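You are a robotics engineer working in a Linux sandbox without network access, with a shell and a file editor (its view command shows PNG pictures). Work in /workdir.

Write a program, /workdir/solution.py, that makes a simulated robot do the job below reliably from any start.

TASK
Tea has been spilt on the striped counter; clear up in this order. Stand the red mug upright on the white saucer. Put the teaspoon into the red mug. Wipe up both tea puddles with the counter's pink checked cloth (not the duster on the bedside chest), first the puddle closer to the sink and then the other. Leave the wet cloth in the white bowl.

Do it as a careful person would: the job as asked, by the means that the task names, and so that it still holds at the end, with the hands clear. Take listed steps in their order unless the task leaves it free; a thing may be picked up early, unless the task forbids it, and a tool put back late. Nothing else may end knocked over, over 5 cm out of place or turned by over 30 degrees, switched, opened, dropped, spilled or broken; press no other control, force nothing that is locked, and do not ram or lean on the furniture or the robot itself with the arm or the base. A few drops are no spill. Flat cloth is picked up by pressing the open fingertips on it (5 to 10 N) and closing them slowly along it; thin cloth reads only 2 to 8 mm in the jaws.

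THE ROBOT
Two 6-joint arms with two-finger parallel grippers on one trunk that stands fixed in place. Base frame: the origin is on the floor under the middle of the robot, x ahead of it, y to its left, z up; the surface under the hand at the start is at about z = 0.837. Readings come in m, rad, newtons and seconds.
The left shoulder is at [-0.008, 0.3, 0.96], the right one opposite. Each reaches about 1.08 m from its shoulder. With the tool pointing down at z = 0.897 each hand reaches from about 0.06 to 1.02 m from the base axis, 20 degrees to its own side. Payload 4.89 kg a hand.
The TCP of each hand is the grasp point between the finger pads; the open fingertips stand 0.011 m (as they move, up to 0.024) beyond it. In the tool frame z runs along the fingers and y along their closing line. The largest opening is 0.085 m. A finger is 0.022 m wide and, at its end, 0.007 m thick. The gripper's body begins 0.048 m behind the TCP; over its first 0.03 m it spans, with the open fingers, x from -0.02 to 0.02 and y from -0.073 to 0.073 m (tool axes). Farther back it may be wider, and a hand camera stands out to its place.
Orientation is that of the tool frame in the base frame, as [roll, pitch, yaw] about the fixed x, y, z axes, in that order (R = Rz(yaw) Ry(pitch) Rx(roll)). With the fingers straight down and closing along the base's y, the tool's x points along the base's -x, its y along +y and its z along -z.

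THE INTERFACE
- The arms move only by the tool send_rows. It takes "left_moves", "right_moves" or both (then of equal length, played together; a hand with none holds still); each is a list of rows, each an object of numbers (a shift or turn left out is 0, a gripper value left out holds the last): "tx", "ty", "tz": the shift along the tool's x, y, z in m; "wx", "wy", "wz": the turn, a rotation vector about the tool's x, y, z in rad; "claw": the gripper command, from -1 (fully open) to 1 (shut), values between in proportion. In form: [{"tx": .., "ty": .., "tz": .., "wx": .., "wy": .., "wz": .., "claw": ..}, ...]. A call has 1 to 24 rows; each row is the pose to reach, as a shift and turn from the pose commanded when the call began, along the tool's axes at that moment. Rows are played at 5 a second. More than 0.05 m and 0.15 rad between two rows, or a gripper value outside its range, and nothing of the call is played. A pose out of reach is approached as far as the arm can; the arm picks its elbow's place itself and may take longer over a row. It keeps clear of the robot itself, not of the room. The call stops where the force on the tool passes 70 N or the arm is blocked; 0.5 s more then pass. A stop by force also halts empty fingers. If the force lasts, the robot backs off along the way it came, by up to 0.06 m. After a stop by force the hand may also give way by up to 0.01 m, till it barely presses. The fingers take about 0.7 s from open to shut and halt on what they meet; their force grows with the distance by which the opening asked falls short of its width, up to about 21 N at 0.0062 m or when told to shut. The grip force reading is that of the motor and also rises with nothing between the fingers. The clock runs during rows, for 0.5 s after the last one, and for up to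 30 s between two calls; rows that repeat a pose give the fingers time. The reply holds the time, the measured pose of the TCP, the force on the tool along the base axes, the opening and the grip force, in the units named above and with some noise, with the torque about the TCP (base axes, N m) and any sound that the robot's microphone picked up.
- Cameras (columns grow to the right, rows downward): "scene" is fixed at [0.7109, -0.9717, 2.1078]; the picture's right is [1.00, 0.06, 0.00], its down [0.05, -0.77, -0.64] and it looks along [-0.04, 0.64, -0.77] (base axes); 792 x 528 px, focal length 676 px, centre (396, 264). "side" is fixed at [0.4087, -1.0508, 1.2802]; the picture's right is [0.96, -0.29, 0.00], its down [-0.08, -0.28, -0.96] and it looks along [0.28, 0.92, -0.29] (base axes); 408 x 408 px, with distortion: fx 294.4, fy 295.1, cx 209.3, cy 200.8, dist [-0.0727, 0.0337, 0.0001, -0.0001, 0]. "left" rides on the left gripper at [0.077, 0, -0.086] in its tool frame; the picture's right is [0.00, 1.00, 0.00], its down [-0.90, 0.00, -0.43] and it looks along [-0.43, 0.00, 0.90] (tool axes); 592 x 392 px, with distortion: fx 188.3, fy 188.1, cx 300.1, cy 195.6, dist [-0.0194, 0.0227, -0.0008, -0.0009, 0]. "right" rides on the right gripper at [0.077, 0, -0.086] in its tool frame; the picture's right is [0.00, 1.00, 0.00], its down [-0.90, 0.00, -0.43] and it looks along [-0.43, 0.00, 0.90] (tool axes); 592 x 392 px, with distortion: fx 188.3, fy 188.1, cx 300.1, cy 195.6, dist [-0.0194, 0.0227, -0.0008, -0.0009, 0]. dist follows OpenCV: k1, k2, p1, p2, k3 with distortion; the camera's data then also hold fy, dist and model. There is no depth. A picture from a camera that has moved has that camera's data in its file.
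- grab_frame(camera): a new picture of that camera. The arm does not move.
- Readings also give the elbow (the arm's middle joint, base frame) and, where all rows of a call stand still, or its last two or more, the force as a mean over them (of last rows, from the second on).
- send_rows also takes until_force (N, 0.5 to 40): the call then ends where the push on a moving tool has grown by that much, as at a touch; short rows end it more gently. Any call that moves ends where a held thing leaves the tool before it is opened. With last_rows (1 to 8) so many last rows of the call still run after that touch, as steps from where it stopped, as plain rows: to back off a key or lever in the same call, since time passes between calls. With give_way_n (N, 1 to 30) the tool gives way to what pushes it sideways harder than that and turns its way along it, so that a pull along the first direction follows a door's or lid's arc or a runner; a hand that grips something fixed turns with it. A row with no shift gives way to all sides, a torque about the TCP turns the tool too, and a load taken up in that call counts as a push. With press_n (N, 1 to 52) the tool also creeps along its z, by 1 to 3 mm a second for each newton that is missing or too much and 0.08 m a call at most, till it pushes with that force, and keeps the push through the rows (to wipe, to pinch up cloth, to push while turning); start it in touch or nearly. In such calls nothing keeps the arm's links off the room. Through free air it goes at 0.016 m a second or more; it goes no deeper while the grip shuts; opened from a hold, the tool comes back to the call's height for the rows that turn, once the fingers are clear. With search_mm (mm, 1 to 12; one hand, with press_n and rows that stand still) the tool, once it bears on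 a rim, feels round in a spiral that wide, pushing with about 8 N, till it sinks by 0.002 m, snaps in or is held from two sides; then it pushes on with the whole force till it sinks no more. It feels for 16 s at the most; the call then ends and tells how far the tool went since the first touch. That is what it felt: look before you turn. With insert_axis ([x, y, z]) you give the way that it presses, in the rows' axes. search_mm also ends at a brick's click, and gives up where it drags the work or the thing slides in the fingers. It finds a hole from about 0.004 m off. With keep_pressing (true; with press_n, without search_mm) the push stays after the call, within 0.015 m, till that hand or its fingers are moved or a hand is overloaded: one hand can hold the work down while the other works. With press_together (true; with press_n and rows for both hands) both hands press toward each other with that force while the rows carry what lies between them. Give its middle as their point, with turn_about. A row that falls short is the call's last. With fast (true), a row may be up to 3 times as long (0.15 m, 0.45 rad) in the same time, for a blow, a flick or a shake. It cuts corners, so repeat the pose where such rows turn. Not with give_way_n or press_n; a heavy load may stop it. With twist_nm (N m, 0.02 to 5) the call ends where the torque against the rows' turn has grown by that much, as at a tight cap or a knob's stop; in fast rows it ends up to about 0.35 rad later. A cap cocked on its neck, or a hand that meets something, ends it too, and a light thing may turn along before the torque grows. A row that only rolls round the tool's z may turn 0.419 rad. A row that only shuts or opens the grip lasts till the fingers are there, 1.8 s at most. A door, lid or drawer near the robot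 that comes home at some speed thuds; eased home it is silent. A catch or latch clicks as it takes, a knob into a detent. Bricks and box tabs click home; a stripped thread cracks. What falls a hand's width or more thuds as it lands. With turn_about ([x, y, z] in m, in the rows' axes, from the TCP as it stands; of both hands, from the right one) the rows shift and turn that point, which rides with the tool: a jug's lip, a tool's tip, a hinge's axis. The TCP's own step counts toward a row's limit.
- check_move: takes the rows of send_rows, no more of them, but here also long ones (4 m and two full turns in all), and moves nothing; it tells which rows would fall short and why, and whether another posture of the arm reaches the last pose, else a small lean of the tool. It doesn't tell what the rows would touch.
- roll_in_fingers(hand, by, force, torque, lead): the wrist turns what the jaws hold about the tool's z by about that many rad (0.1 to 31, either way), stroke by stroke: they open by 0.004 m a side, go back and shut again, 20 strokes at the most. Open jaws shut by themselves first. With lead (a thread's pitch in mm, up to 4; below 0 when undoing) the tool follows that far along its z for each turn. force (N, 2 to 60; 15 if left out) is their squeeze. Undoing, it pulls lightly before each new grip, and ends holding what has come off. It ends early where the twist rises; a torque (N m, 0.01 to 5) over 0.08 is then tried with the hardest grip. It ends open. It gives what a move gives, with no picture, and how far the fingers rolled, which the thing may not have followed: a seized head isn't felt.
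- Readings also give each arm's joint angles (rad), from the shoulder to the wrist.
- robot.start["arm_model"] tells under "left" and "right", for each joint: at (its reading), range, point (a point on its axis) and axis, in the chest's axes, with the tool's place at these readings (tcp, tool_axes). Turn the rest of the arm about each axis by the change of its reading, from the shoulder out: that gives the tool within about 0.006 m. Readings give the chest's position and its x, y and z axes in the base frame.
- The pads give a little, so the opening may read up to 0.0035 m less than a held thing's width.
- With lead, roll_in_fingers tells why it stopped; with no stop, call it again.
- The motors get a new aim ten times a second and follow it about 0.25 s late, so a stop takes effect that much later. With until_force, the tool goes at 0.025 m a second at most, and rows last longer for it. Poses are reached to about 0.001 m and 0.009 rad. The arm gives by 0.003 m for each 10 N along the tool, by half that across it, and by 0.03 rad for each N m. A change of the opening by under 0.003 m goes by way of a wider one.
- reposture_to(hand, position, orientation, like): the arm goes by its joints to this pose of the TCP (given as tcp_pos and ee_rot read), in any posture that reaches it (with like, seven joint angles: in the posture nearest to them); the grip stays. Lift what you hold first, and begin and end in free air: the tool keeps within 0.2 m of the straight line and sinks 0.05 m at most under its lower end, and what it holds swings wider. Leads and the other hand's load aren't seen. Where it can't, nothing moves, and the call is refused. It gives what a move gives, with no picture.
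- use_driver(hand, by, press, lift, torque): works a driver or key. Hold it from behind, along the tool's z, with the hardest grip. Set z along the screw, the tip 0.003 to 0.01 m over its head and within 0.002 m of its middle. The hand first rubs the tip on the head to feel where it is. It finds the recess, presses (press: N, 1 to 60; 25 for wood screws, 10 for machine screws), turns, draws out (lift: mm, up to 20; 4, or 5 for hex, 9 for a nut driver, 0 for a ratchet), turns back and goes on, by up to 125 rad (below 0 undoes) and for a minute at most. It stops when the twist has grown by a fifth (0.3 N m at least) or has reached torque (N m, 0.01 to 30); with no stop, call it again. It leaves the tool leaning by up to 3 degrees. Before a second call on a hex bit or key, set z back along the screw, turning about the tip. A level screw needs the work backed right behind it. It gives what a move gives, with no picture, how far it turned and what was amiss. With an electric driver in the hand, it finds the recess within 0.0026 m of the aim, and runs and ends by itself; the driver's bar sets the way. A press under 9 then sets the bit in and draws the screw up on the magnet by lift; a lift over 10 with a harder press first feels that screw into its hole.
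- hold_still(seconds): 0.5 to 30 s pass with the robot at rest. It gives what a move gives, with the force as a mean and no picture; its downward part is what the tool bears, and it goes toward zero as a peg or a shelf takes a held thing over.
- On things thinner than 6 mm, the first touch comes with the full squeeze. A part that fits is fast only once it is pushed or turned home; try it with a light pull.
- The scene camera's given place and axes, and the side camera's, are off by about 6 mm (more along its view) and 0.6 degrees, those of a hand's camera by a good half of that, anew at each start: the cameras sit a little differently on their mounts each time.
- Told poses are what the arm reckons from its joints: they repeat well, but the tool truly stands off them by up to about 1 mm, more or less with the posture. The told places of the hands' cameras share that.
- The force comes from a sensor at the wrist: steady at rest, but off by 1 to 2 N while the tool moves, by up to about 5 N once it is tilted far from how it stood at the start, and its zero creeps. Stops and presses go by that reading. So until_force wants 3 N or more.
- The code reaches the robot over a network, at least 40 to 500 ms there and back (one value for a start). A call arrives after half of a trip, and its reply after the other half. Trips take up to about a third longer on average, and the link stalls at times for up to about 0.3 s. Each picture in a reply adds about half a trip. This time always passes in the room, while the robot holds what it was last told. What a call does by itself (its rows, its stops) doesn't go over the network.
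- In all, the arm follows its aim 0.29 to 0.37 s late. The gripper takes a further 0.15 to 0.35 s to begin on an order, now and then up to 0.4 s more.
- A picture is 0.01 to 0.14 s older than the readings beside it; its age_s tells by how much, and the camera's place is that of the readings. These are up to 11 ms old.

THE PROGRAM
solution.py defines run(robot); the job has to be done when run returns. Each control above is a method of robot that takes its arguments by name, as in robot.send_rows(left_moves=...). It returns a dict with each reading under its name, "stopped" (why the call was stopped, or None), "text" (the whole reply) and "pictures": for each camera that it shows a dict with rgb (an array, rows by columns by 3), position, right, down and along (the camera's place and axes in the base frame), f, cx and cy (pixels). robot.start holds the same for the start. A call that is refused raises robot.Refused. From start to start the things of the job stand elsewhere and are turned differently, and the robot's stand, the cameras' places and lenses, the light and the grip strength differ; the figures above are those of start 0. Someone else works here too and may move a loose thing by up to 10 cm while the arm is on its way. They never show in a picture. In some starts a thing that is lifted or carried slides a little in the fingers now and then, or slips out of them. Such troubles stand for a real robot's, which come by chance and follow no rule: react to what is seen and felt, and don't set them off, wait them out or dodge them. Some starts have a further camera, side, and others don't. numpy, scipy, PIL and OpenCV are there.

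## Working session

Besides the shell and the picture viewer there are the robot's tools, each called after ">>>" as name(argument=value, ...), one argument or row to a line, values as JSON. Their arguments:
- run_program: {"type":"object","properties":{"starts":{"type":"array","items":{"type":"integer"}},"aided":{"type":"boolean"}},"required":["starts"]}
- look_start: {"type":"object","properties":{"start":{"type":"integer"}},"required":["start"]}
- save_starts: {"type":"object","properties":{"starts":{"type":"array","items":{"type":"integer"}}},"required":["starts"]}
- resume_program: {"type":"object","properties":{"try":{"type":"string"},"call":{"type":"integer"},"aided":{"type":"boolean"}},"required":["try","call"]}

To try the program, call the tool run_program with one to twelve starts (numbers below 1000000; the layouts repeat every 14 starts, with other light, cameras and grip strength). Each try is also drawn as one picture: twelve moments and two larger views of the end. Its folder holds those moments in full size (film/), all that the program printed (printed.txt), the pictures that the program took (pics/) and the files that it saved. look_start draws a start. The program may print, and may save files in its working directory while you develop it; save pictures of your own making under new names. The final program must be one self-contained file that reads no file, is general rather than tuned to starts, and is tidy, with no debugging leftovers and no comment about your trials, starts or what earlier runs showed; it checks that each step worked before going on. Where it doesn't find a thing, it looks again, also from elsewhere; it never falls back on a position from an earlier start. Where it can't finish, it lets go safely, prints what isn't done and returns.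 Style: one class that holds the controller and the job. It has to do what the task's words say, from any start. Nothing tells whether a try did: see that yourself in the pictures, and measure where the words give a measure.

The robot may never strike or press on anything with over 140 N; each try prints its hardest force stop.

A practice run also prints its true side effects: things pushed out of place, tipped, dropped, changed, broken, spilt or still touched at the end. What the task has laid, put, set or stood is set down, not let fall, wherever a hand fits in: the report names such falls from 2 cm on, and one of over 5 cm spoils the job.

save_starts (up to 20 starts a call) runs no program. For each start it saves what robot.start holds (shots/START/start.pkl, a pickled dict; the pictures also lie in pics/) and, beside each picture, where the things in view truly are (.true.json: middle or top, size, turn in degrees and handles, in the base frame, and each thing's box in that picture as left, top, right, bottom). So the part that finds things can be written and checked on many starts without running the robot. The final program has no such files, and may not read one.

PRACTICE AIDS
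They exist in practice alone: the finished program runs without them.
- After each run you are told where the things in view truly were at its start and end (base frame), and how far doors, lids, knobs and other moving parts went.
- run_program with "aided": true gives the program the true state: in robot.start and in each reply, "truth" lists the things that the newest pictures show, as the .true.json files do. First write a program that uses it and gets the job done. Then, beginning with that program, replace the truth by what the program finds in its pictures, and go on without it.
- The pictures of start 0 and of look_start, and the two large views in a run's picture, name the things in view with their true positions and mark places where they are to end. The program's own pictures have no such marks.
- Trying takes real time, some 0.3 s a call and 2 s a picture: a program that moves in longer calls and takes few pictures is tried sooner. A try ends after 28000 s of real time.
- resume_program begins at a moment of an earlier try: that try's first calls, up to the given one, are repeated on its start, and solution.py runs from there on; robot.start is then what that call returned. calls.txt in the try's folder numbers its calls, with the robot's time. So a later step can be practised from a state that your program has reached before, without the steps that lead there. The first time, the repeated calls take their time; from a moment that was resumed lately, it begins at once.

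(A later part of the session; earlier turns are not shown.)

```bash
cd /workdir; ls -la . src dev runs; wc -l src/*.py; cat src/a_head.py
```

```text
.:
total 40
drwxr-xr-x  8 agent agent 4096 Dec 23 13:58 .
drwxr-xr-x 22 root  root  4096 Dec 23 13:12 ..
drwxr-xr-x  2 agent agent 4096 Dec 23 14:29 dev
drwxr-xr-x  2 agent agent 4096 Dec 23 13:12 pics
drwxr-xr-x 14 agent agent 4096 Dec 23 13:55 runs
drwxr-xr-x 42 agent agent 4096 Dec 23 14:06 shots
-rw-r--r--  1 agent agent 4423 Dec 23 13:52 solution.py
drwxr-xr-x  2 agent agent 4096 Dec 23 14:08 src
drwxr-xr-x  3 agent agent 4096 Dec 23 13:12 start0

dev:
total 3544
drwxr-xr-x 2 agent agent    4096 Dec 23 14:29 .
drwxr-xr-x 8 agent agent    4096 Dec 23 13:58 ..
-rw-r--r-- 1 agent agent 1440004 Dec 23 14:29 a.png
-rw-r--r-- 1 agent agent 2010069 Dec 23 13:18 b.png
-rw-r--r-- 1 agent agent    1477 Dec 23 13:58 cal.pkl
-rw-r--r-- 1 agent agent     729 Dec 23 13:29 cam.py
-rw-r--r-- 1 agent agent    2475 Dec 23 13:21 core0.py
-rw-r--r-- 1 agent agent    1130 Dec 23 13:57 data.py
-rw-r--r-- 1 agent agent     687 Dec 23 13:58 ed.py
-rw-r--r-- 1 agent agent     644 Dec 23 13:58 load.py
-rw-r--r-- 1 agent agent    1106 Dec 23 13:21 p1.py
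-rw-r--r-- 1 agent agent     341 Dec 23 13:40 p2.py
-rw-r--r-- 1 agent agent    1948 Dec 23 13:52 p3.py
-rw-r--r-- 1 agent agent     736 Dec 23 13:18 sheet.py
-rw-r--r-- 1 agent agent   96896 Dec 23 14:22 spoon_rows.npy
-rw-r--r-- 1 agent agent    1279 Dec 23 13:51 t1.py
-rw-r--r-- 1 agent agent     425 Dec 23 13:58 t_cal.py
-rw-r--r-- 1 agent agent     697 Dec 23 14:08 t_dish.py
-rw-r--r-- 1 agent agent     282 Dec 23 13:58 t_mug.py
-rw-r--r-- 1 agent agent     900 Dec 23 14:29 t_spoon.py
-rw-r--r-- 1 agent agent     859 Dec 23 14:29 t_v.py
-rw-r--r-- 1 agent agent     938 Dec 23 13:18 truth.py

runs:
total 56
drwxr-xr-x 14 agent agent 4096 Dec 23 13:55 .
drwxr-xr-x  8 agent agent 4096 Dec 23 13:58 ..
drwxr-xr-x  4 agent agent 4096 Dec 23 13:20 002_start0
drwxr-xr-x  4 agent agent 4096 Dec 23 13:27 003_start0
drwxr-xr-x  4 agent agent 4096 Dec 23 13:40 004_start0
drwxr-xr-x  4 agent agent 4096 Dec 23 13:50 005_start0
drwxr-xr-x  4 agent agent 4096 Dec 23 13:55 006_start1
drwxr-xr-x  4 agent agent 4096 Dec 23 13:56 006_start2
drwxr-xr-x  4 agent agent 4096 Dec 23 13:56 006_start3
drwxr-xr-x  4 agent agent 4096 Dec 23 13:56 006_start4
drwxr-xr-x  4 agent agent 4096 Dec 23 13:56 006_start5
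drwxr-xr-x  4 agent agent 4096 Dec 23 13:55 006_start6
drwxr-xr-x  4 agent agent 4096 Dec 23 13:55 006_start7
drwxr-xr-x  4 agent agent 4096 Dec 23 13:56 006_start8

src:
total 36
drwxr-xr-x 2 agent agent  4096 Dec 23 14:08 .
drwxr-xr-x 8 agent agent  4096 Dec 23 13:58 ..
-rw-r--r-- 1 agent agent  1952 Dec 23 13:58 a_head.py
-rw-r--r-- 1 agent agent 13107 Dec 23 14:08 b_vision.py
-rw-r--r-- 1 agent agent  4947 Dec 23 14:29 c_things.py
   62 src/a_head.py
  254 src/b_vision.py
   85 src/c_things.py
  401 total
"""Clear up spilt tea: mug on the saucer, spoon in the mug, puddles wiped, cloth in the bowl.

A hand's pose is written (x, y, z, yaw, lean).  With yaw = lean = 0 the fingers point down and
close along the base's y.  Lean tips the tool about its closing line: above 0 the camera swings
under the hand, below 0 over it.  Everything is found with the two hand cameras.
"""
import itertools

import cv2
import numpy as np
from scipy import ndimage
from scipy.optimize import least_squares
from scipy.spatial import cKDTree
from scipy.spatial.transform import Rotation

COUNTER_Z = 0.837
MUG_RADIUS, MUG_HEIGHT, MUG_WALL, MUG_FLOOR = 0.040, 0.095, 0.004, 0.008
DISH_RADIUS = 0.075
SAUCER_HEIGHT, SAUCER_WELL, BOWL_HEIGHT = 0.020, 0.009, 0.068
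SPOON_LENGTH = 0.14
FULL_OPENING = 0.085
UP = np.array([0.0, 0.0, 1.0])


# ---------------------------------------------------------------------------------- geometry

def wrap(angle):
    return (angle + np.pi) % (2 * np.pi) - np.pi


def norm(vectors):
    return np.linalg.norm(vectors, axis=-1)


def unit(vectors):
    return vectors / np.maximum(norm(vectors), 1e-9)[..., None]


def heading(angle):
    """Level unit vectors at these angles from the base's x."""
    return np.stack([np.cos(angle), np.sin(angle), np.zeros_like(angle)], -1)


def at_height(xy, height):
    """Points so high above the counter."""
    xy = np.asarray(xy, float)[..., :2]
    return np.concatenate([xy, np.full(xy.shape[:-1] + (1,), COUNTER_Z + height)], -1)


def tool_axes(pose):
    """Rotation matrices of poses; the columns are the tool's x, y and z."""
    yaw, lean = pose[..., 3], pose[..., 4, None]
    closing = heading(yaw + np.pi / 2)
    along = heading(yaw) * np.sin(lean) - UP * np.cos(lean)
    return np.stack([np.cross(closing, along), closing, along], -1)


def fingertip_reach(opening):
    """How far the fingertips stand beyond the TCP."""
    return 0.024 - 0.013 * (opening / FULL_OPENING) ** 2.5
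```

```bash
cd /workdir; cat src/b_vision.py
```

```text
# ---------------------------------------------------------------------------------- pictures

def project(pic, points):
    """Pixels of base-frame points; far outside the picture for those behind the camera."""
    rays = points - pic["position"]
    depth = np.maximum(rays @ pic["along"], 1e-4)
    x, y = rays @ pic["right"] / depth, rays @ pic["down"] / depth
    k1, k2, p1, p2, k3 = pic["dist"]
    r2 = np.minimum(x * x + y * y, 5.0)
    radial = 1 + r2 * (k1 + r2 * (k2 + r2 * k3)) + np.clip(2 * (p1 * y + p2 * x), -0.1, 0.1)
    u = (x * radial + p2 * r2) * pic["f"] + pic["cx"]
    v = (y * radial + p1 * r2) * pic["fy"] + pic["cy"]
    return np.clip(np.stack([u, v], -1), -9999, 9999)


def on_plane(pic, pixels, height=0.0):
    """Where the rays of these pixels meet the level plane so high above the counter."""
    lens = np.array([[pic["f"], 0, pic["cx"]], [0, pic["fy"], pic["cy"]], [0, 0, 1]])
    flat = cv2.undistortPoints(np.reshape(pixels, (-1, 1, 2)).astype(float), lens, pic["dist"])[:, 0]
    rays = flat[:, :1] * pic["right"] + flat[:, 1:] * pic["down"] + pic["along"]
    drop = COUNTER_Z + height - pic["position"][2]
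    return (pic["position"] + rays * drop / np.minimum(rays[:, 2:], -0.02))[:, :2]


def sample(image, pixels):
    """The image's values at these pixels; NaN outside it."""
    flat = pixels.reshape(-1, 2).astype(np.float32)
    padded = np.pad(flat, ((0, -len(flat) % 512), (0, 0))).reshape(-1, 512, 2)
    values = cv2.remap(image, padded, None, cv2.INTER_LINEAR, borderValue=(np.nan,) * 4)
    return values.reshape((-1,) + image.shape[2:])[:len(flat)].reshape(pixels.shape[:-1] + image.shape[2:])


def blur(image, sigma):
    """Gaussian blur that leaves NaN (unseen) pixels out."""
    seen = np.isfinite(image)
    total = cv2.GaussianBlur(np.where(seen, image, 0).astype(np.float32), (0, 0), sigma)
    weight = cv2.GaussianBlur(seen.astype(np.float32), (0, 0), sigma)
    return np.where(seen, total / np.maximum(weight, 1e-6), np.nan).astype(np.float32)


def mean_under(image, stencil, least_seen=0.6):
    """The image's mean under a stencil at every place; NaN where too little of it is seen."""
    seen = np.isfinite(image)
    stencil = (stencil / stencil.sum()).astype(np.float32)
    total, weight = (cv2.filter2D(layer.astype(np.float32), -1, stencil, borderType=cv2.BORDER_CONSTANT)
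                     for layer in (np.where(seen, image, 0), seen))
    return np.where(weight > least_seen, total / np.maximum(weight, 1e-6), np.nan)


def remounted(pic, error):
    """The picture with its camera shifted and turned along and about its own axes."""
    axes = np.stack([pic["right"], pic["down"], pic["along"]], 1)
    right, down, along = (axes @ Rotation.from_rotvec(error[3:6]).as_matrix()).T
    return {**pic, "position": pic["position"] + axes @ error[:3], "right": right, "down": down, "along": along}


def prepared(frame, opening):
    """Adds "tone" to a hand camera's frame: log colour, 0 for the lit counter, NaN behind the gripper."""
    pic = {"fy": frame["f"], "dist": np.zeros(5), **frame}
    pic.update({key: np.asarray(pic[key], float) for key in ("position", "right", "down", "along", "dist")})
    tone = np.log(np.asarray(pic["rgb"], np.float32) + 8)
    rows, columns = tone.shape[:2]
    share = opening / FULL_OPENING
    tip_row, tip_half = pic["cy"] + 5 + 16 * share ** 2.5, 24 + 68 * share
    outline = [(pic["cx"] - tip_half, tip_row), (pic["cx"] + tip_half, tip_row),
               (columns, rows - 35), (columns, rows), (0, rows), (0, rows - 35)]
    hidden = cv2.fillPoly(np.zeros((rows, columns), np.uint8), [np.int32(outline)], 1) > 0
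    shown = tone[~hidden][::7]
    pale = shown[np.ptp(shown, axis=1) < 0.6]
    tone -= np.median(pale[pale[:, 1] >= np.median(pale[:, 1])], axis=0)
    return {**pic, "whole_tone": tone, "tone": np.where(hidden[..., None], np.float32("nan"), tone)}


def plane_grid(centre, half_size, cell, height=0.0):
    """A level grid of points; its rows go along x, its columns along y."""
    half_x, half_y = np.broadcast_to(half_size, 2)
    xs, ys = np.arange(-half_x, half_x, cell), np.arange(-half_y, half_y, cell)
    return at_height(np.stack(np.meshgrid(centre[0] + xs, centre[1] + ys, indexing="ij"), -1), height)


def peaks(score, spacing, count):
    """Indices of the highest local maxima."""
    score = np.nan_to_num(score, nan=-np.inf)
    found = np.argwhere((score == ndimage.maximum_filter(score, spacing)) & np.isfinite(score))
    return [tuple(index) for index in found[np.argsort(-score[tuple(found.T)])[:count]]]


def matched_pixels(first, second):
    """Pairs of pixels that show the same bit of the counter's grain in two views."""
    cell, patch, slack = 0.0015, 16, 16
    grid = plane_grid((first["position"] + second["position"]) / 2, 0.33, cell)
    tops = [sample(pic["tone"], project(pic, grid))[..., 1] for pic in (first, second)]
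    tops = [np.clip(blur(top, 1.0) - blur(top, 3.0), -0.08, 0.08) for top in tops]
    edge, matches = patch + slack, []
    for i, j in itertools.product(range(edge, len(grid) - edge, 18), repeat=2):
        piece = tops[0][i - patch:i + patch + 1, j - patch:j + patch + 1]
        around = tops[1][i - edge:i + edge + 1, j - edge:j + edge + 1]
        if np.isnan(piece).any() or np.isnan(around).any():
            continue
        fit = cv2.matchTemplate(around, piece, cv2.TM_CCOEFF_NORMED)
        summit = np.argwhere(fit > 0.6 * abs(fit.max()))
        if fit.max() > 0.55 and np.ptp(summit, axis=0).max() <= 6:
            shift = np.average(summit, axis=0, weights=fit[tuple(summit.T)] - 0.6 * fit.max()) - slack
            matches.append((project(first, grid[i, j]), project(second, grid[i, j] + cell * np.append(shift, 0))))
    return np.reshape(matches, (-1, 2, 2))


def mount_error(pics):
    """How a hand camera sits off its told place, so that its views of the counter agree."""
    pairs = [(a, b, matched_pixels(a, b)) for a, b in itertools.combinations(pics, 2)]
    spread = np.array([0.004] * 3 + [0.007] * 3)

    def misfit(scaled, tolerance):
        terms = [scaled]
        for a, b, pixels in pairs:
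            if len(pixels):
                gaps = (on_plane(remounted(a, scaled * spread), pixels[:, 0])
                        - on_plane(remounted(b, scaled * spread), pixels[:, 1]))
                terms.append((gaps / np.hypot(1, norm(gaps) / tolerance)[:, None]).ravel() / 0.001)
        return np.concatenate(terms)

    scaled = np.zeros(6)
    for tolerance in (0.02, 0.005, 0.0015):
        scaled = least_squares(misfit, scaled, args=(tolerance,)).x
    if DBG: print([len(p[2]) for p in pairs], np.median(np.abs(misfit(scaled, 1))))
    return scaled * spread


def edge_steps(pic, field, pieces, gap=1.3):
    """How sharply the field changes across each short piece of a curve; NaN where it is hidden."""
    pixels = project(pic, pieces)
    across = unit(np.gradient(pixels, axis=-2))[..., ::-1] * [gap, -gap]
    step = sample(field, pixels + across) - sample(field, pixels - across)
    return norm(step.reshape(pixels.shape[:-1] + (-1,)).mean(-2))


def fit_outline(pic, field, outline, guess, span, contrast, steps=7):
    """Moves a model outline onto the field's edges; gives its parameters and its pieces' edge steps."""
    best, span = np.array(guess, float), np.array(span, float)
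    lattice = np.array(list(itertools.product(np.linspace(-1, 1, steps), repeat=len(best))))
    for gap in (3.0, 2.0, 1.5, 1.0, 1.0):
        tried = best + span * lattice
        found = edge_steps(pic, blur(field, gap / 2), outline(tried), gap)
        best = tried[np.nansum(found / (found + contrast), axis=1).argmax()]
        span *= 0.45
    return best, edge_steps(pic, field, outline(best[None]))[0]


def in_pieces(start, end, count):
    """A range cut into so many short runs of five values."""
    return start + (end - start) * (np.arange(count * 5).reshape(count, 5) + 0.5) / (count * 5)


# ---------------------------------------------------------------------------------- the things

def redness(tone):
    """1 for the mug's red, 0 for the counter, the pink cloth and brown wood."""
    red, green, blue = np.moveaxis(tone, -1, 0)
    return np.clip((red - np.maximum(green, blue) - np.abs(green - blue) - 0.03) / 0.4, 0, 1)


def rosy(tone):
    """Pixels of the red mug or the pink cloth."""
    smooth = blur(tone, 1.0)
    return (smooth[..., 0] - smooth[..., 1] > 0.25) & (smooth[..., 2] - smooth[..., 1] > -0.03)


def mug_outline(pic, feet, axes):
    """Rim, foot and sides of mugs with these foot centres and axes, as this camera sees them."""
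    to_camera = pic["position"] - feet
    to_camera -= axes * (to_camera * axes).sum(-1, keepdims=True)
    side = np.arccos(np.minimum(MUG_RADIUS / norm(to_camera), 0.95))[:, None, None]
    front, flank, feet, axes = (v[:, None, None] for v in (unit(to_camera), np.cross(axes, unit(to_camera)), feet, axes))

    def wall(angle, height, radius=MUG_RADIUS):
        angle, height = (v[..., None] for v in np.broadcast_arrays(angle + 0 * side, height))
        return feet + axes * height + radius * (front * np.cos(angle) + flank * np.sin(angle))

    heights = in_pieces(0.012, MUG_HEIGHT, 4)
    return np.concatenate([wall(in_pieces(-np.pi, np.pi, 16), MUG_HEIGHT, MUG_RADIUS - 0.0025),
                           wall(side * in_pieces(-0.9, 0.9, 6), 0.004, MUG_RADIUS - 0.001),
                           wall(side, heights), wall(-side, heights)], 1)


def handle_points(foot, angle):
    """The middle line of the mug's handle."""
    arc = np.linspace(-1.3, 1.3, 11)[:, None]
    out = heading(np.asarray(angle))[..., None, :]
    return foot + out * (MUG_RADIUS + 0.033 * np.cos(arc)) + UP * (0.052 + 0.029 * np.sin(arc))


def find_mug(pic, height=0.0):
    """The red mug standing upright so high above the counter: (x, y, its handle's heading), or None."""
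    red = redness(pic["tone"])
    labels, count = ndimage.label(ndimage.binary_closing(blur(red, 1.0) > 0.85, iterations=3))
    sizes = np.bincount(labels.ravel())[1:]
    for label in 1 + np.argsort(-sizes)[:3]:
        pixels = np.argwhere(labels == label)[:, ::-1]
        if len(pixels) < 60:
            break

        def outline(places):
            return mug_outline(pic, at_height(places, height), np.tile(UP, (len(places), 1)))

        rough = np.median(on_plane(pic, pixels, height + MUG_HEIGHT / 2), axis=0)
        rough += 0.03 * unit(rough - pic["position"][:2])
        place, steps = fit_outline(pic, red, outline, rough, (0.04, 0.04), 0.5, steps=21)
        if np.sum(steps > 0.25) < 11:
            continue
        body = cv2.convexHull(np.int32(project(pic, outline(place[None])).reshape(-1, 2)))
        beside = np.where(np.isnan(red) & (pic["whole_tone"][..., 0] < -1.2), red, redness(pic["whole_tone"]))
        beside[ndimage.binary_dilation(cv2.fillPoly(np.zeros(red.shape, np.uint8), [body], 1), iterations=2)] = np.nan
        angles = np.radians(np.arange(-180, 180, 4.0))
        seen = sample(beside, project(pic, handle_points(at_height(place, height), angles)))
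        votes = sum(ndimage.gaussian_filter1d(np.nansum(seen - 0.3, axis=1), width, mode="wrap") / width for width in (1, 6))
        return np.array([*place, angles[votes.argmax()], np.sum(steps > 0.25), votes.max()])
    return None


def whiteness(tone):
    """High for white china, lit or shaded; low for the beige counter and for dark or coloured things."""
    red, green, blue = np.moveaxis(tone, -1, 0)
    limit = np.minimum(green + 1.1, 0.45 - 2 * np.abs(red - green))
    return np.clip(np.minimum(blue - red, limit), -0.08, 0.25)


def find_dish(pic, height, near=None, within=0.16):
    """Centre of the white dish whose rim is so high (the saucer or the bowl), or None."""
    cell = 0.004
    centre, within = (pic["position"][:2], 0.45) if near is None else (near[:2], within)
    grid = plane_grid(centre, within + 0.1, cell, height)
    field = np.dstack([2 * whiteness(pic["tone"]), pic["tone"][..., 1]])
    field[ndimage.binary_dilation(rosy(pic["tone"]), iterations=2)] = np.nan
    top = sample(blur(field, 1.0), project(pic, grid))[..., 0]
    radius = np.hypot(*np.mgrid[-24:25, -24:25]) * cell
    score = (mean_under(top, (radius > 0.05) & (radius < 0.072), 0.2)
             - mean_under(top, (radius > 0.078) & (radius < 0.096), 0.2))
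    score[norm(grid[..., :2] - centre) > within] = np.nan
    ring = heading(in_pieces(0, 2 * np.pi, 36))

    def rim(places, out=0.0):
        return at_height(places, height - 0.001)[..., None, None, :] + (DISH_RADIUS + out) * ring

    best, most = None, 0.0
    for index in peaks(score, 9, 4):
        place, steps = fit_outline(pic, field, rim, grid[index][:2], (0.015, 0.015), 0.2, steps=11)
        inner, outer = (sample(field, project(pic, rim(place, out)))[..., 0].mean(1) for out in (-0.004, 0.004))
        seen = np.isfinite(steps + inner + outer)
        share = np.sum((inner - outer > 0.06) & (steps > 0.08)) / max(seen.sum(), 14)
        if share > most:
            best, most = np.r_[place, share, seen.sum()], share
    return best
```

```bash
cd /workdir; cat src/c_things.py; for f in dev/ed.py dev/load.py dev/data.py dev/truth.py dev/sheet.py dev/cam.py dev/core0.py; do echo "#### $f"; cat $f; done
```

```text
def spoon_shape():
    """The spoon's outline [side, handle or bowl, point] as (along towards the bowl, across, up)."""
    along = np.linspace(-0.067, 0.018, 20)
    handle = np.stack([along, np.interp(along, [-0.07, -0.045, 0.0], [0.0028, 0.0034, 0.0024]),
                       np.interp(along, [-0.07, 0.01], [0.003, 0.01])], -1)
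    angle = np.linspace(0.07, 2.75, 20)
    bowl = np.stack([0.0472 + 0.0228 * np.cos(angle), 0.0142 * np.sin(angle) * (1 - 0.1 * np.cos(angle)),
                     np.full_like(angle, 0.011)], -1)
    return np.array([handle, bowl]) * np.array([[1, 1, 1], [1, -1, 1]])[:, None, None]


def lying_spoon(places, points):
    """Points of the spoon's own frame, for spoons lying at these (x, y, heading of the bowl)."""
    axes = np.stack([heading(places[:, 2]), heading(places[:, 2] + np.pi / 2), np.tile(UP, (len(places), 1))], 1)
    return (at_height(places, 0.0)[:, None] + points.reshape(-1, 3) @ axes).reshape((-1,) + points.shape)


def local_median(image, size, scale):
    """Median over square windows, for values within 127 / scale of 0."""
    levels = np.uint8(np.clip(np.nan_to_num(image) * scale + 128, 0, 255))
    return (cv2.medianBlur(levels, size).astype(np.float32) - 128) / scale


def steel_signs(pic, grid):
    """Top-view layers: edge direction (two), contrast, greyness, and whatever is unlike the counter."""
    top = sample(pic["tone"], project(pic, grid))
    light, colour = blur(top[..., 1], 0.8), blur(top, 1.5)
    edge = (np.gradient(light, axis=0) + 1j * np.gradient(light, axis=1)) ** 2
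    weight = 1 / (np.abs(edge) + 2 * np.median(np.append(np.abs(edge)[np.isfinite(edge)], 0.001)))
    darker = local_median(light, 41, 60) - light
    cool = colour[..., 2] - colour[..., 0]
    unlike = np.maximum(np.abs(colour[..., 0] - colour[..., 1]) - 0.1, -1.25 - colour[..., 1])
    return np.dstack([edge.real * weight, edge.imag * weight, np.clip(np.maximum(darker, -darker / 2), 0, 0.4),
                      np.clip(cool - local_median(cool, 41, 300), -0.1, 0.15), np.clip(10 * unlike, 0, 1)])


def seen_mean(values, axis):
    """Mean of the seen values, drawn towards 0 where under half of them are seen."""
    return np.nansum(values, axis) / np.maximum(np.isfinite(values).sum(axis), values.shape[axis] / 2)


def spoon_like_places(edges, grid, cell, shape, normals):
    """The places where the edge directions best follow both sides of a spoon's handle and bowl."""
    margin, bins = int(0.075 / cell), 12
    facing = [blur(np.nan_to_num(edges @ heading(2 * np.pi * k / bins)[:2]), 0.8) for k in range(bins)]
    angles, scores = np.radians(np.arange(0, 360, 3.0)), []
    for angle in angles:
        shifts = np.rint(lying_spoon(np.array([[0, 0, angle]]), shape)[0, ..., :2] / cell).astype(int)
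        layers = np.rint((normals + angle) / np.pi * bins).astype(int) % bins
        sums = np.array([sum(facing[k][margin + i:i - margin:2, margin + j:j - margin:2]
                             for (i, j), k in zip(shifts[part], layers[part])) for part in np.ndindex(2, 2)])
        scores.append(sums.min(0) + sums.mean(0))
    scores, centres = np.array(scores), grid[margin:-margin:2, margin:-margin:2]
    return [[*centres[i, j, :2], angles[scores[:, i, j].argmax()]] for i, j in peaks(scores.max(0), 7, 25)]


def find_spoon(pics, near, within=0.16):
    """The teaspoon lying on the counter: (x, y, heading of its bowl), or None."""
    cell = 0.00125
    grid = plane_grid(near, np.add(within, 0.08), cell, 0.009)
    signs = seen_mean(np.array([steel_signs(pic, grid) for pic in pics]), 0).astype(np.float32)
    signs[signs[..., 0] == 0] = np.nan
    shape = spoon_shape()
    tangents = np.gradient(shape, axis=2)
    normals = np.arctan2(tangents[..., 1], tangents[..., 0]) + np.pi / 2
    probes = np.array([shape, shape * [1, 0.5, 1], shape + np.sign(shape) * [0, 0.008, 0]])

    def merit(places):
        values = sample(signs, (lying_spoon(places, probes) - grid[0, 0])[..., 1::-1] / cell)
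        double = 2 * (places[:, 2, None, None, None, None] + normals)
        values[..., 1] = values[..., 0] * np.cos(double) + values[..., 1] * np.sin(double)
        (aligned, _, streaked), (_, inside, outside), _, (_, _, unlike) = np.moveaxis(seen_mean(values[..., 1:], 4), (4, 1), (0, 1))
        parts = aligned - 0.5 * np.maximum(streaked, 0) + inside - outside - unlike
        return (parts.min((1, 2)) + parts.mean((1, 2))) / 2

    nudges = np.array(list(itertools.product((-1, 0, 1), repeat=3))) * [1, 1, 15]
    places = np.array(spoon_like_places(signs[..., :2], grid, cell, shape, normals))
    for step in (0.0015, 0.001, 0.0005):
        tried = places[:, None] + step * nudges
        merits = merit(tried.reshape(-1, 3)).reshape(len(places), -1)
        places = tried[np.arange(len(places)), merits.argmax(1)]
    if DBG: return places, merits.max(1), merits
    return places[merits.max(1).argmax()] if merits.max() > 0.42 else None


#### dev/ed.py
import re
def sub(path,old,new,count=1):
    s=open(path).read()
    assert old in s,(path,old[:60])
    assert count!=1 or s.count(old)==1,(s.count(old),old[:60])
    open(path,'w').write(s.replace(old,new))
def func(path,name,new):
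    """replace a top-level function or a method"""
    s=open(path).read()
    m=re.search(r'^( *)def %s\('%name,s,re.M); assert m,name
    ind=m.group(1)
    e=re.search(r'\n\n+(?= {0,%d}\S)'%len(ind),s[m.start():])
    end=m.start()+e.start() if e else len(s.rstrip('\n'))
    open(path,'w').write(s[:m.start()]+new.strip('\n')+s[end:])
V='/workdir/src/b_vision.py'; H='/workdir/src/a_head.py'; J='/workdir/src/d_job.py'; C='/workdir/src/c_things.py'
#### dev/load.py
import sys,glob,pickle,time; sys.path.insert(0,'/workdir/dev')
from data import *; from sheet import sheet
exec(open('/workdir/src/a_head.py').read()+open('/workdir/src/b_vision.py').read()+''.join(open(f).read() for f in glob.glob('/workdir/src/c_*.py')))
np.set_printoptions(suppress=True,precision=3,linewidth=200)
import os; DBG=0
CAL=pickle.load(open('/workdir/dev/cal.pkl','rb')) if os.path.exists('/workdir/dev/cal.pkl') else {}
def prep(name,p,cal=True):
    s,cam,tag=name.split()
    pic=prepared(p,{'mughover':0.04,'spoonhover':0.035}.get(tag,0.085))
    return remounted(pic,CAL[int(s),cam]) if cal and (int(s),cam) in CAL else pic
#### dev/data.py
import pickle,glob,numpy as np,sys
sys.path.insert(0,'/workdir/dev')
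from truth import truth,start
def things(L):
    T={}
    for t in L:
        n=t['name']
        if n=='mug':
            if t['centre'][1]<-0.5 and t['centre'][0]<0.5: continue
            a=np.radians(t['yaw']); T['mug']=np.r_[np.array(t['centre'][:2])-0.018*np.array([np.cos(a),np.sin(a)]),a]
        elif n=='teaspoon': T['spoon']=np.r_[t['centre'][:2],np.radians(t['yaw'])]
        elif n in('saucer','cereal bowl','checked cloth','cleaner spray head'): T[n.split()[-1]]=np.array(t['centre'][:2])
    return T
def views(tags,runs='006_*'):
    for d in sorted(glob.glob('/workdir/runs/'+runs)):
        s=int(d.split('start')[1]); T=things(truth(s%14))
        for f in sorted(glob.glob(d+'/v*.pkl')):
            _,cam,tag=f.split('/')[-1][:-4].split('_')
            if tag in tags or cam+tag in tags:
                st=pickle.load(open(f,'rb')); yield f'{s} {cam} {tag}',st['pictures'][cam],T
def startviews(cams,rng=range(20)):
    for s in rng:
        d=start(s); T=things(truth(s))
        for c in cams: yield f'{s} {c} start',d['pictures'][c],T
#### dev/truth.py
import json,glob,pickle
def truth(s):
    T={}
    for f in glob.glob(f'/workdir/shots/{s}/pics/*.true.json'):
        for t in json.load(open(f))['things']:
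            T[(t['name'],tuple(t.get('centre',t.get('top',[]))))]=t
    return list(T.values())
def start(s): return pickle.load(open(f'/workdir/shots/{s}/start.pkl','rb'))
if __name__=='__main__':
  for s in range(20):
    d=start(s)
    print('==',s,d['left_tcp_pos'],d['right_tcp_pos'],d['left_ee_rot'],d['right_ee_rot'],d['chest position'],d['pictures']['scene']['position'],d['pictures']['scene']['f'],d['pictures']['right']['f'],list(d['pictures']))
    for t in sorted(truth(s),key=lambda t:t['name']):
        if s<14 and t['name'] not in('cleaner spray trigger','nozzle cap','cleaner spray head') or t['name'] in ('mug','saucer'): print('   ',t['name'],t.get('centre'),t.get('size'),t.get('yaw'),t.get('tilt'),t.get('foot_top_z'),t.get('top_z',''),t.get('lies_open',''))
#### dev/sheet.py
import sys
from PIL import Image, ImageDraw
def sheet(files,out,cols=3,scale=1.0,labels=None):
    ims=[Image.open(f).convert('RGB') if isinstance(f,str) else Image.fromarray(f) for f in files]
    w,h=int(max(i.width for i in ims)*scale),int(max(i.height for i in ims)*scale)
    S=Image.new('RGB',(w*cols,h*((len(ims)+cols-1)//cols)))
    for k,i in enumerate(ims):
        i=i.resize((int(i.width*scale),int(i.height*scale)),Image.LANCZOS)
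        ImageDraw.Draw(i).text((3,3),str(labels[k]) if labels else (files[k] if isinstance(files[k],str) else str(k)),fill=(0,255,255))
        S.paste(i,((k%cols)*w,(k//cols)*h))
    S.save(out)
if __name__=='__main__':
    sheet(sys.argv[4:],sys.argv[1],int(sys.argv[2]),float(sys.argv[3]))
#### dev/cam.py
import numpy as np, cv2
def project(pic,P):
    d=np.asarray(P,float)-pic['position']
    z=d@pic['along']; zz=np.maximum(z,1e-3)
    x=d@pic['right']/zz; y=d@pic['down']/zz
    k1,k2,p1,p2,k3=pic.get('dist',np.zeros(5))
    r2=x*x+y*y; g=1+r2*(k1+r2*(k2+r2*k3))
    u=(x*g+2*p1*x*y+p2*(r2+2*x*x))*pic['f']+pic['cx']
    v=(y*g+p1*(r2+2*y*y)+2*p2*x*y)*pic.get('fy',pic['f'])+pic['cy']
    uv=np.stack([u,v],-1); uv[z<0.01]=-1e4
    return uv
def ortho(pic,x0,x1,y0,y1,z=0.837,res=0.002):
    X,Y=np.meshgrid(np.arange(x0,x1,res),np.arange(y0,y1,res),indexing='ij')
    uv=np.clip(project(pic,np.stack([X,Y,np.full_like(X,z)],-1)),-1e4,1e4).astype(np.float32)
    return cv2.remap(pic['rgb'],uv[...,0],uv[...,1],cv2.INTER_LINEAR)
#### dev/core0.py
import numpy as np, cv2, pickle, time
from scipy.spatial.transform import Rotation as Rot
Z0=0.837
np.set_printoptions(suppress=True,precision=4,linewidth=200)
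DOWN=np.diag([-1.,1.,-1.])
def rot(yaw,lean): return Rot.from_euler('ZY',[yaw,-lean]).as_matrix()@DOWN
def claw(w): return float(np.clip(1-2*w/0.085,-1,1))
def wrap(a): return (a+np.pi)%(2*np.pi)-np.pi
rad=np.radians
class C:
    def __init__(s,robot):
        s.robot=robot; s.st=robot.start; s.n=0
    def pos(s,h): return np.array(s.st[h+'_tcp_pos'])
    def R(s,h): return Rot.from_euler('xyz',s.st[h+'_ee_rot']).as_matrix()
    def pose(s,h):
        R=s.R(h); q=s.st[h+'_joint angles']
        g=(q[0]-q[6])*(1 if h=='right' else -1)
        yaw=g+wrap(np.arctan2(-R[0,1],R[1,1])-g)
        lean=np.arctan2(-R[2,0],-R[2,2])
        return np.r_[s.pos(h),yaw,lean]
    def send(s,h,poses,w=None,**kw):
        for i in range(0,len(poses),24):
            p0,R0=s.pos(h),s.R(h); rows=[]
            for k,P in enumerate(poses[i:i+24]):
                t=R0.T@(P[:3]-p0); r=Rot.from_matrix(R0.T@rot(*P[3:])).as_rotvec()
                row=dict(zip(('tx','ty','tz','wx','wy','wz'),map(float,np.r_[t,r])))
                if w is not None: row['claw']=claw(w if np.isscalar(w) else w[i+k])
                rows.append(row)
            t0=time.time()
            s.st=s.robot.send_rows(**{h+'_moves':rows},**kw)
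            s.log(h,kw,time.time()-t0)
            if s.st['stopped']: break
        return s.st['stopped']
    def log(s,h,kw='',dt=0):
        print('%.1f'%s.st['clock'],h,np.round(s.pose(h),4),'F',s.st[h+'_force'],'T',s.st[h+'_torque'],'open',s.st[h+'_opening'],s.st[h+'_grip_force'],kw,s.st['stopped'],list(s.st.get('pictures',{})),'%.1fs'%dt)
    def line(s,a,b,v=0.2,wv=0.6):
        n=int(max(1,np.ceil(np.linalg.norm(b[:3]-a[:3])/(v*.2)),np.ceil(np.linalg.norm(b[3:]-a[3:])/(wv*.2))))
        return [a+(b-a)*k/n for k in range(1,n+1)]
    def go(s,h,*ways,v=0.2,w=None,hold=0,**kw):
        a=s.pose(h); P=[]
        for b in ways:
            b=np.array(b,float); P+=s.line(a,b,v); a=b
        return s.send(h,P+[a]*hold,w,**kw)
    def look(s,cam,tag=''):
        s.st={**s.st,**s.robot.grab_frame(camera=cam)}
        pickle.dump(s.st,open('v%02d_%s_%s.pkl'%(s.n,cam,tag),'wb')); s.n+=1
        return s.st['pictures'][cam]
    def true(s,name,st=None):
        L=[t for t in (st or s.st).get('truth',[]) if t['name']==name]
        return max(L,key=lambda t:t['centre'][1]) if L else None
```

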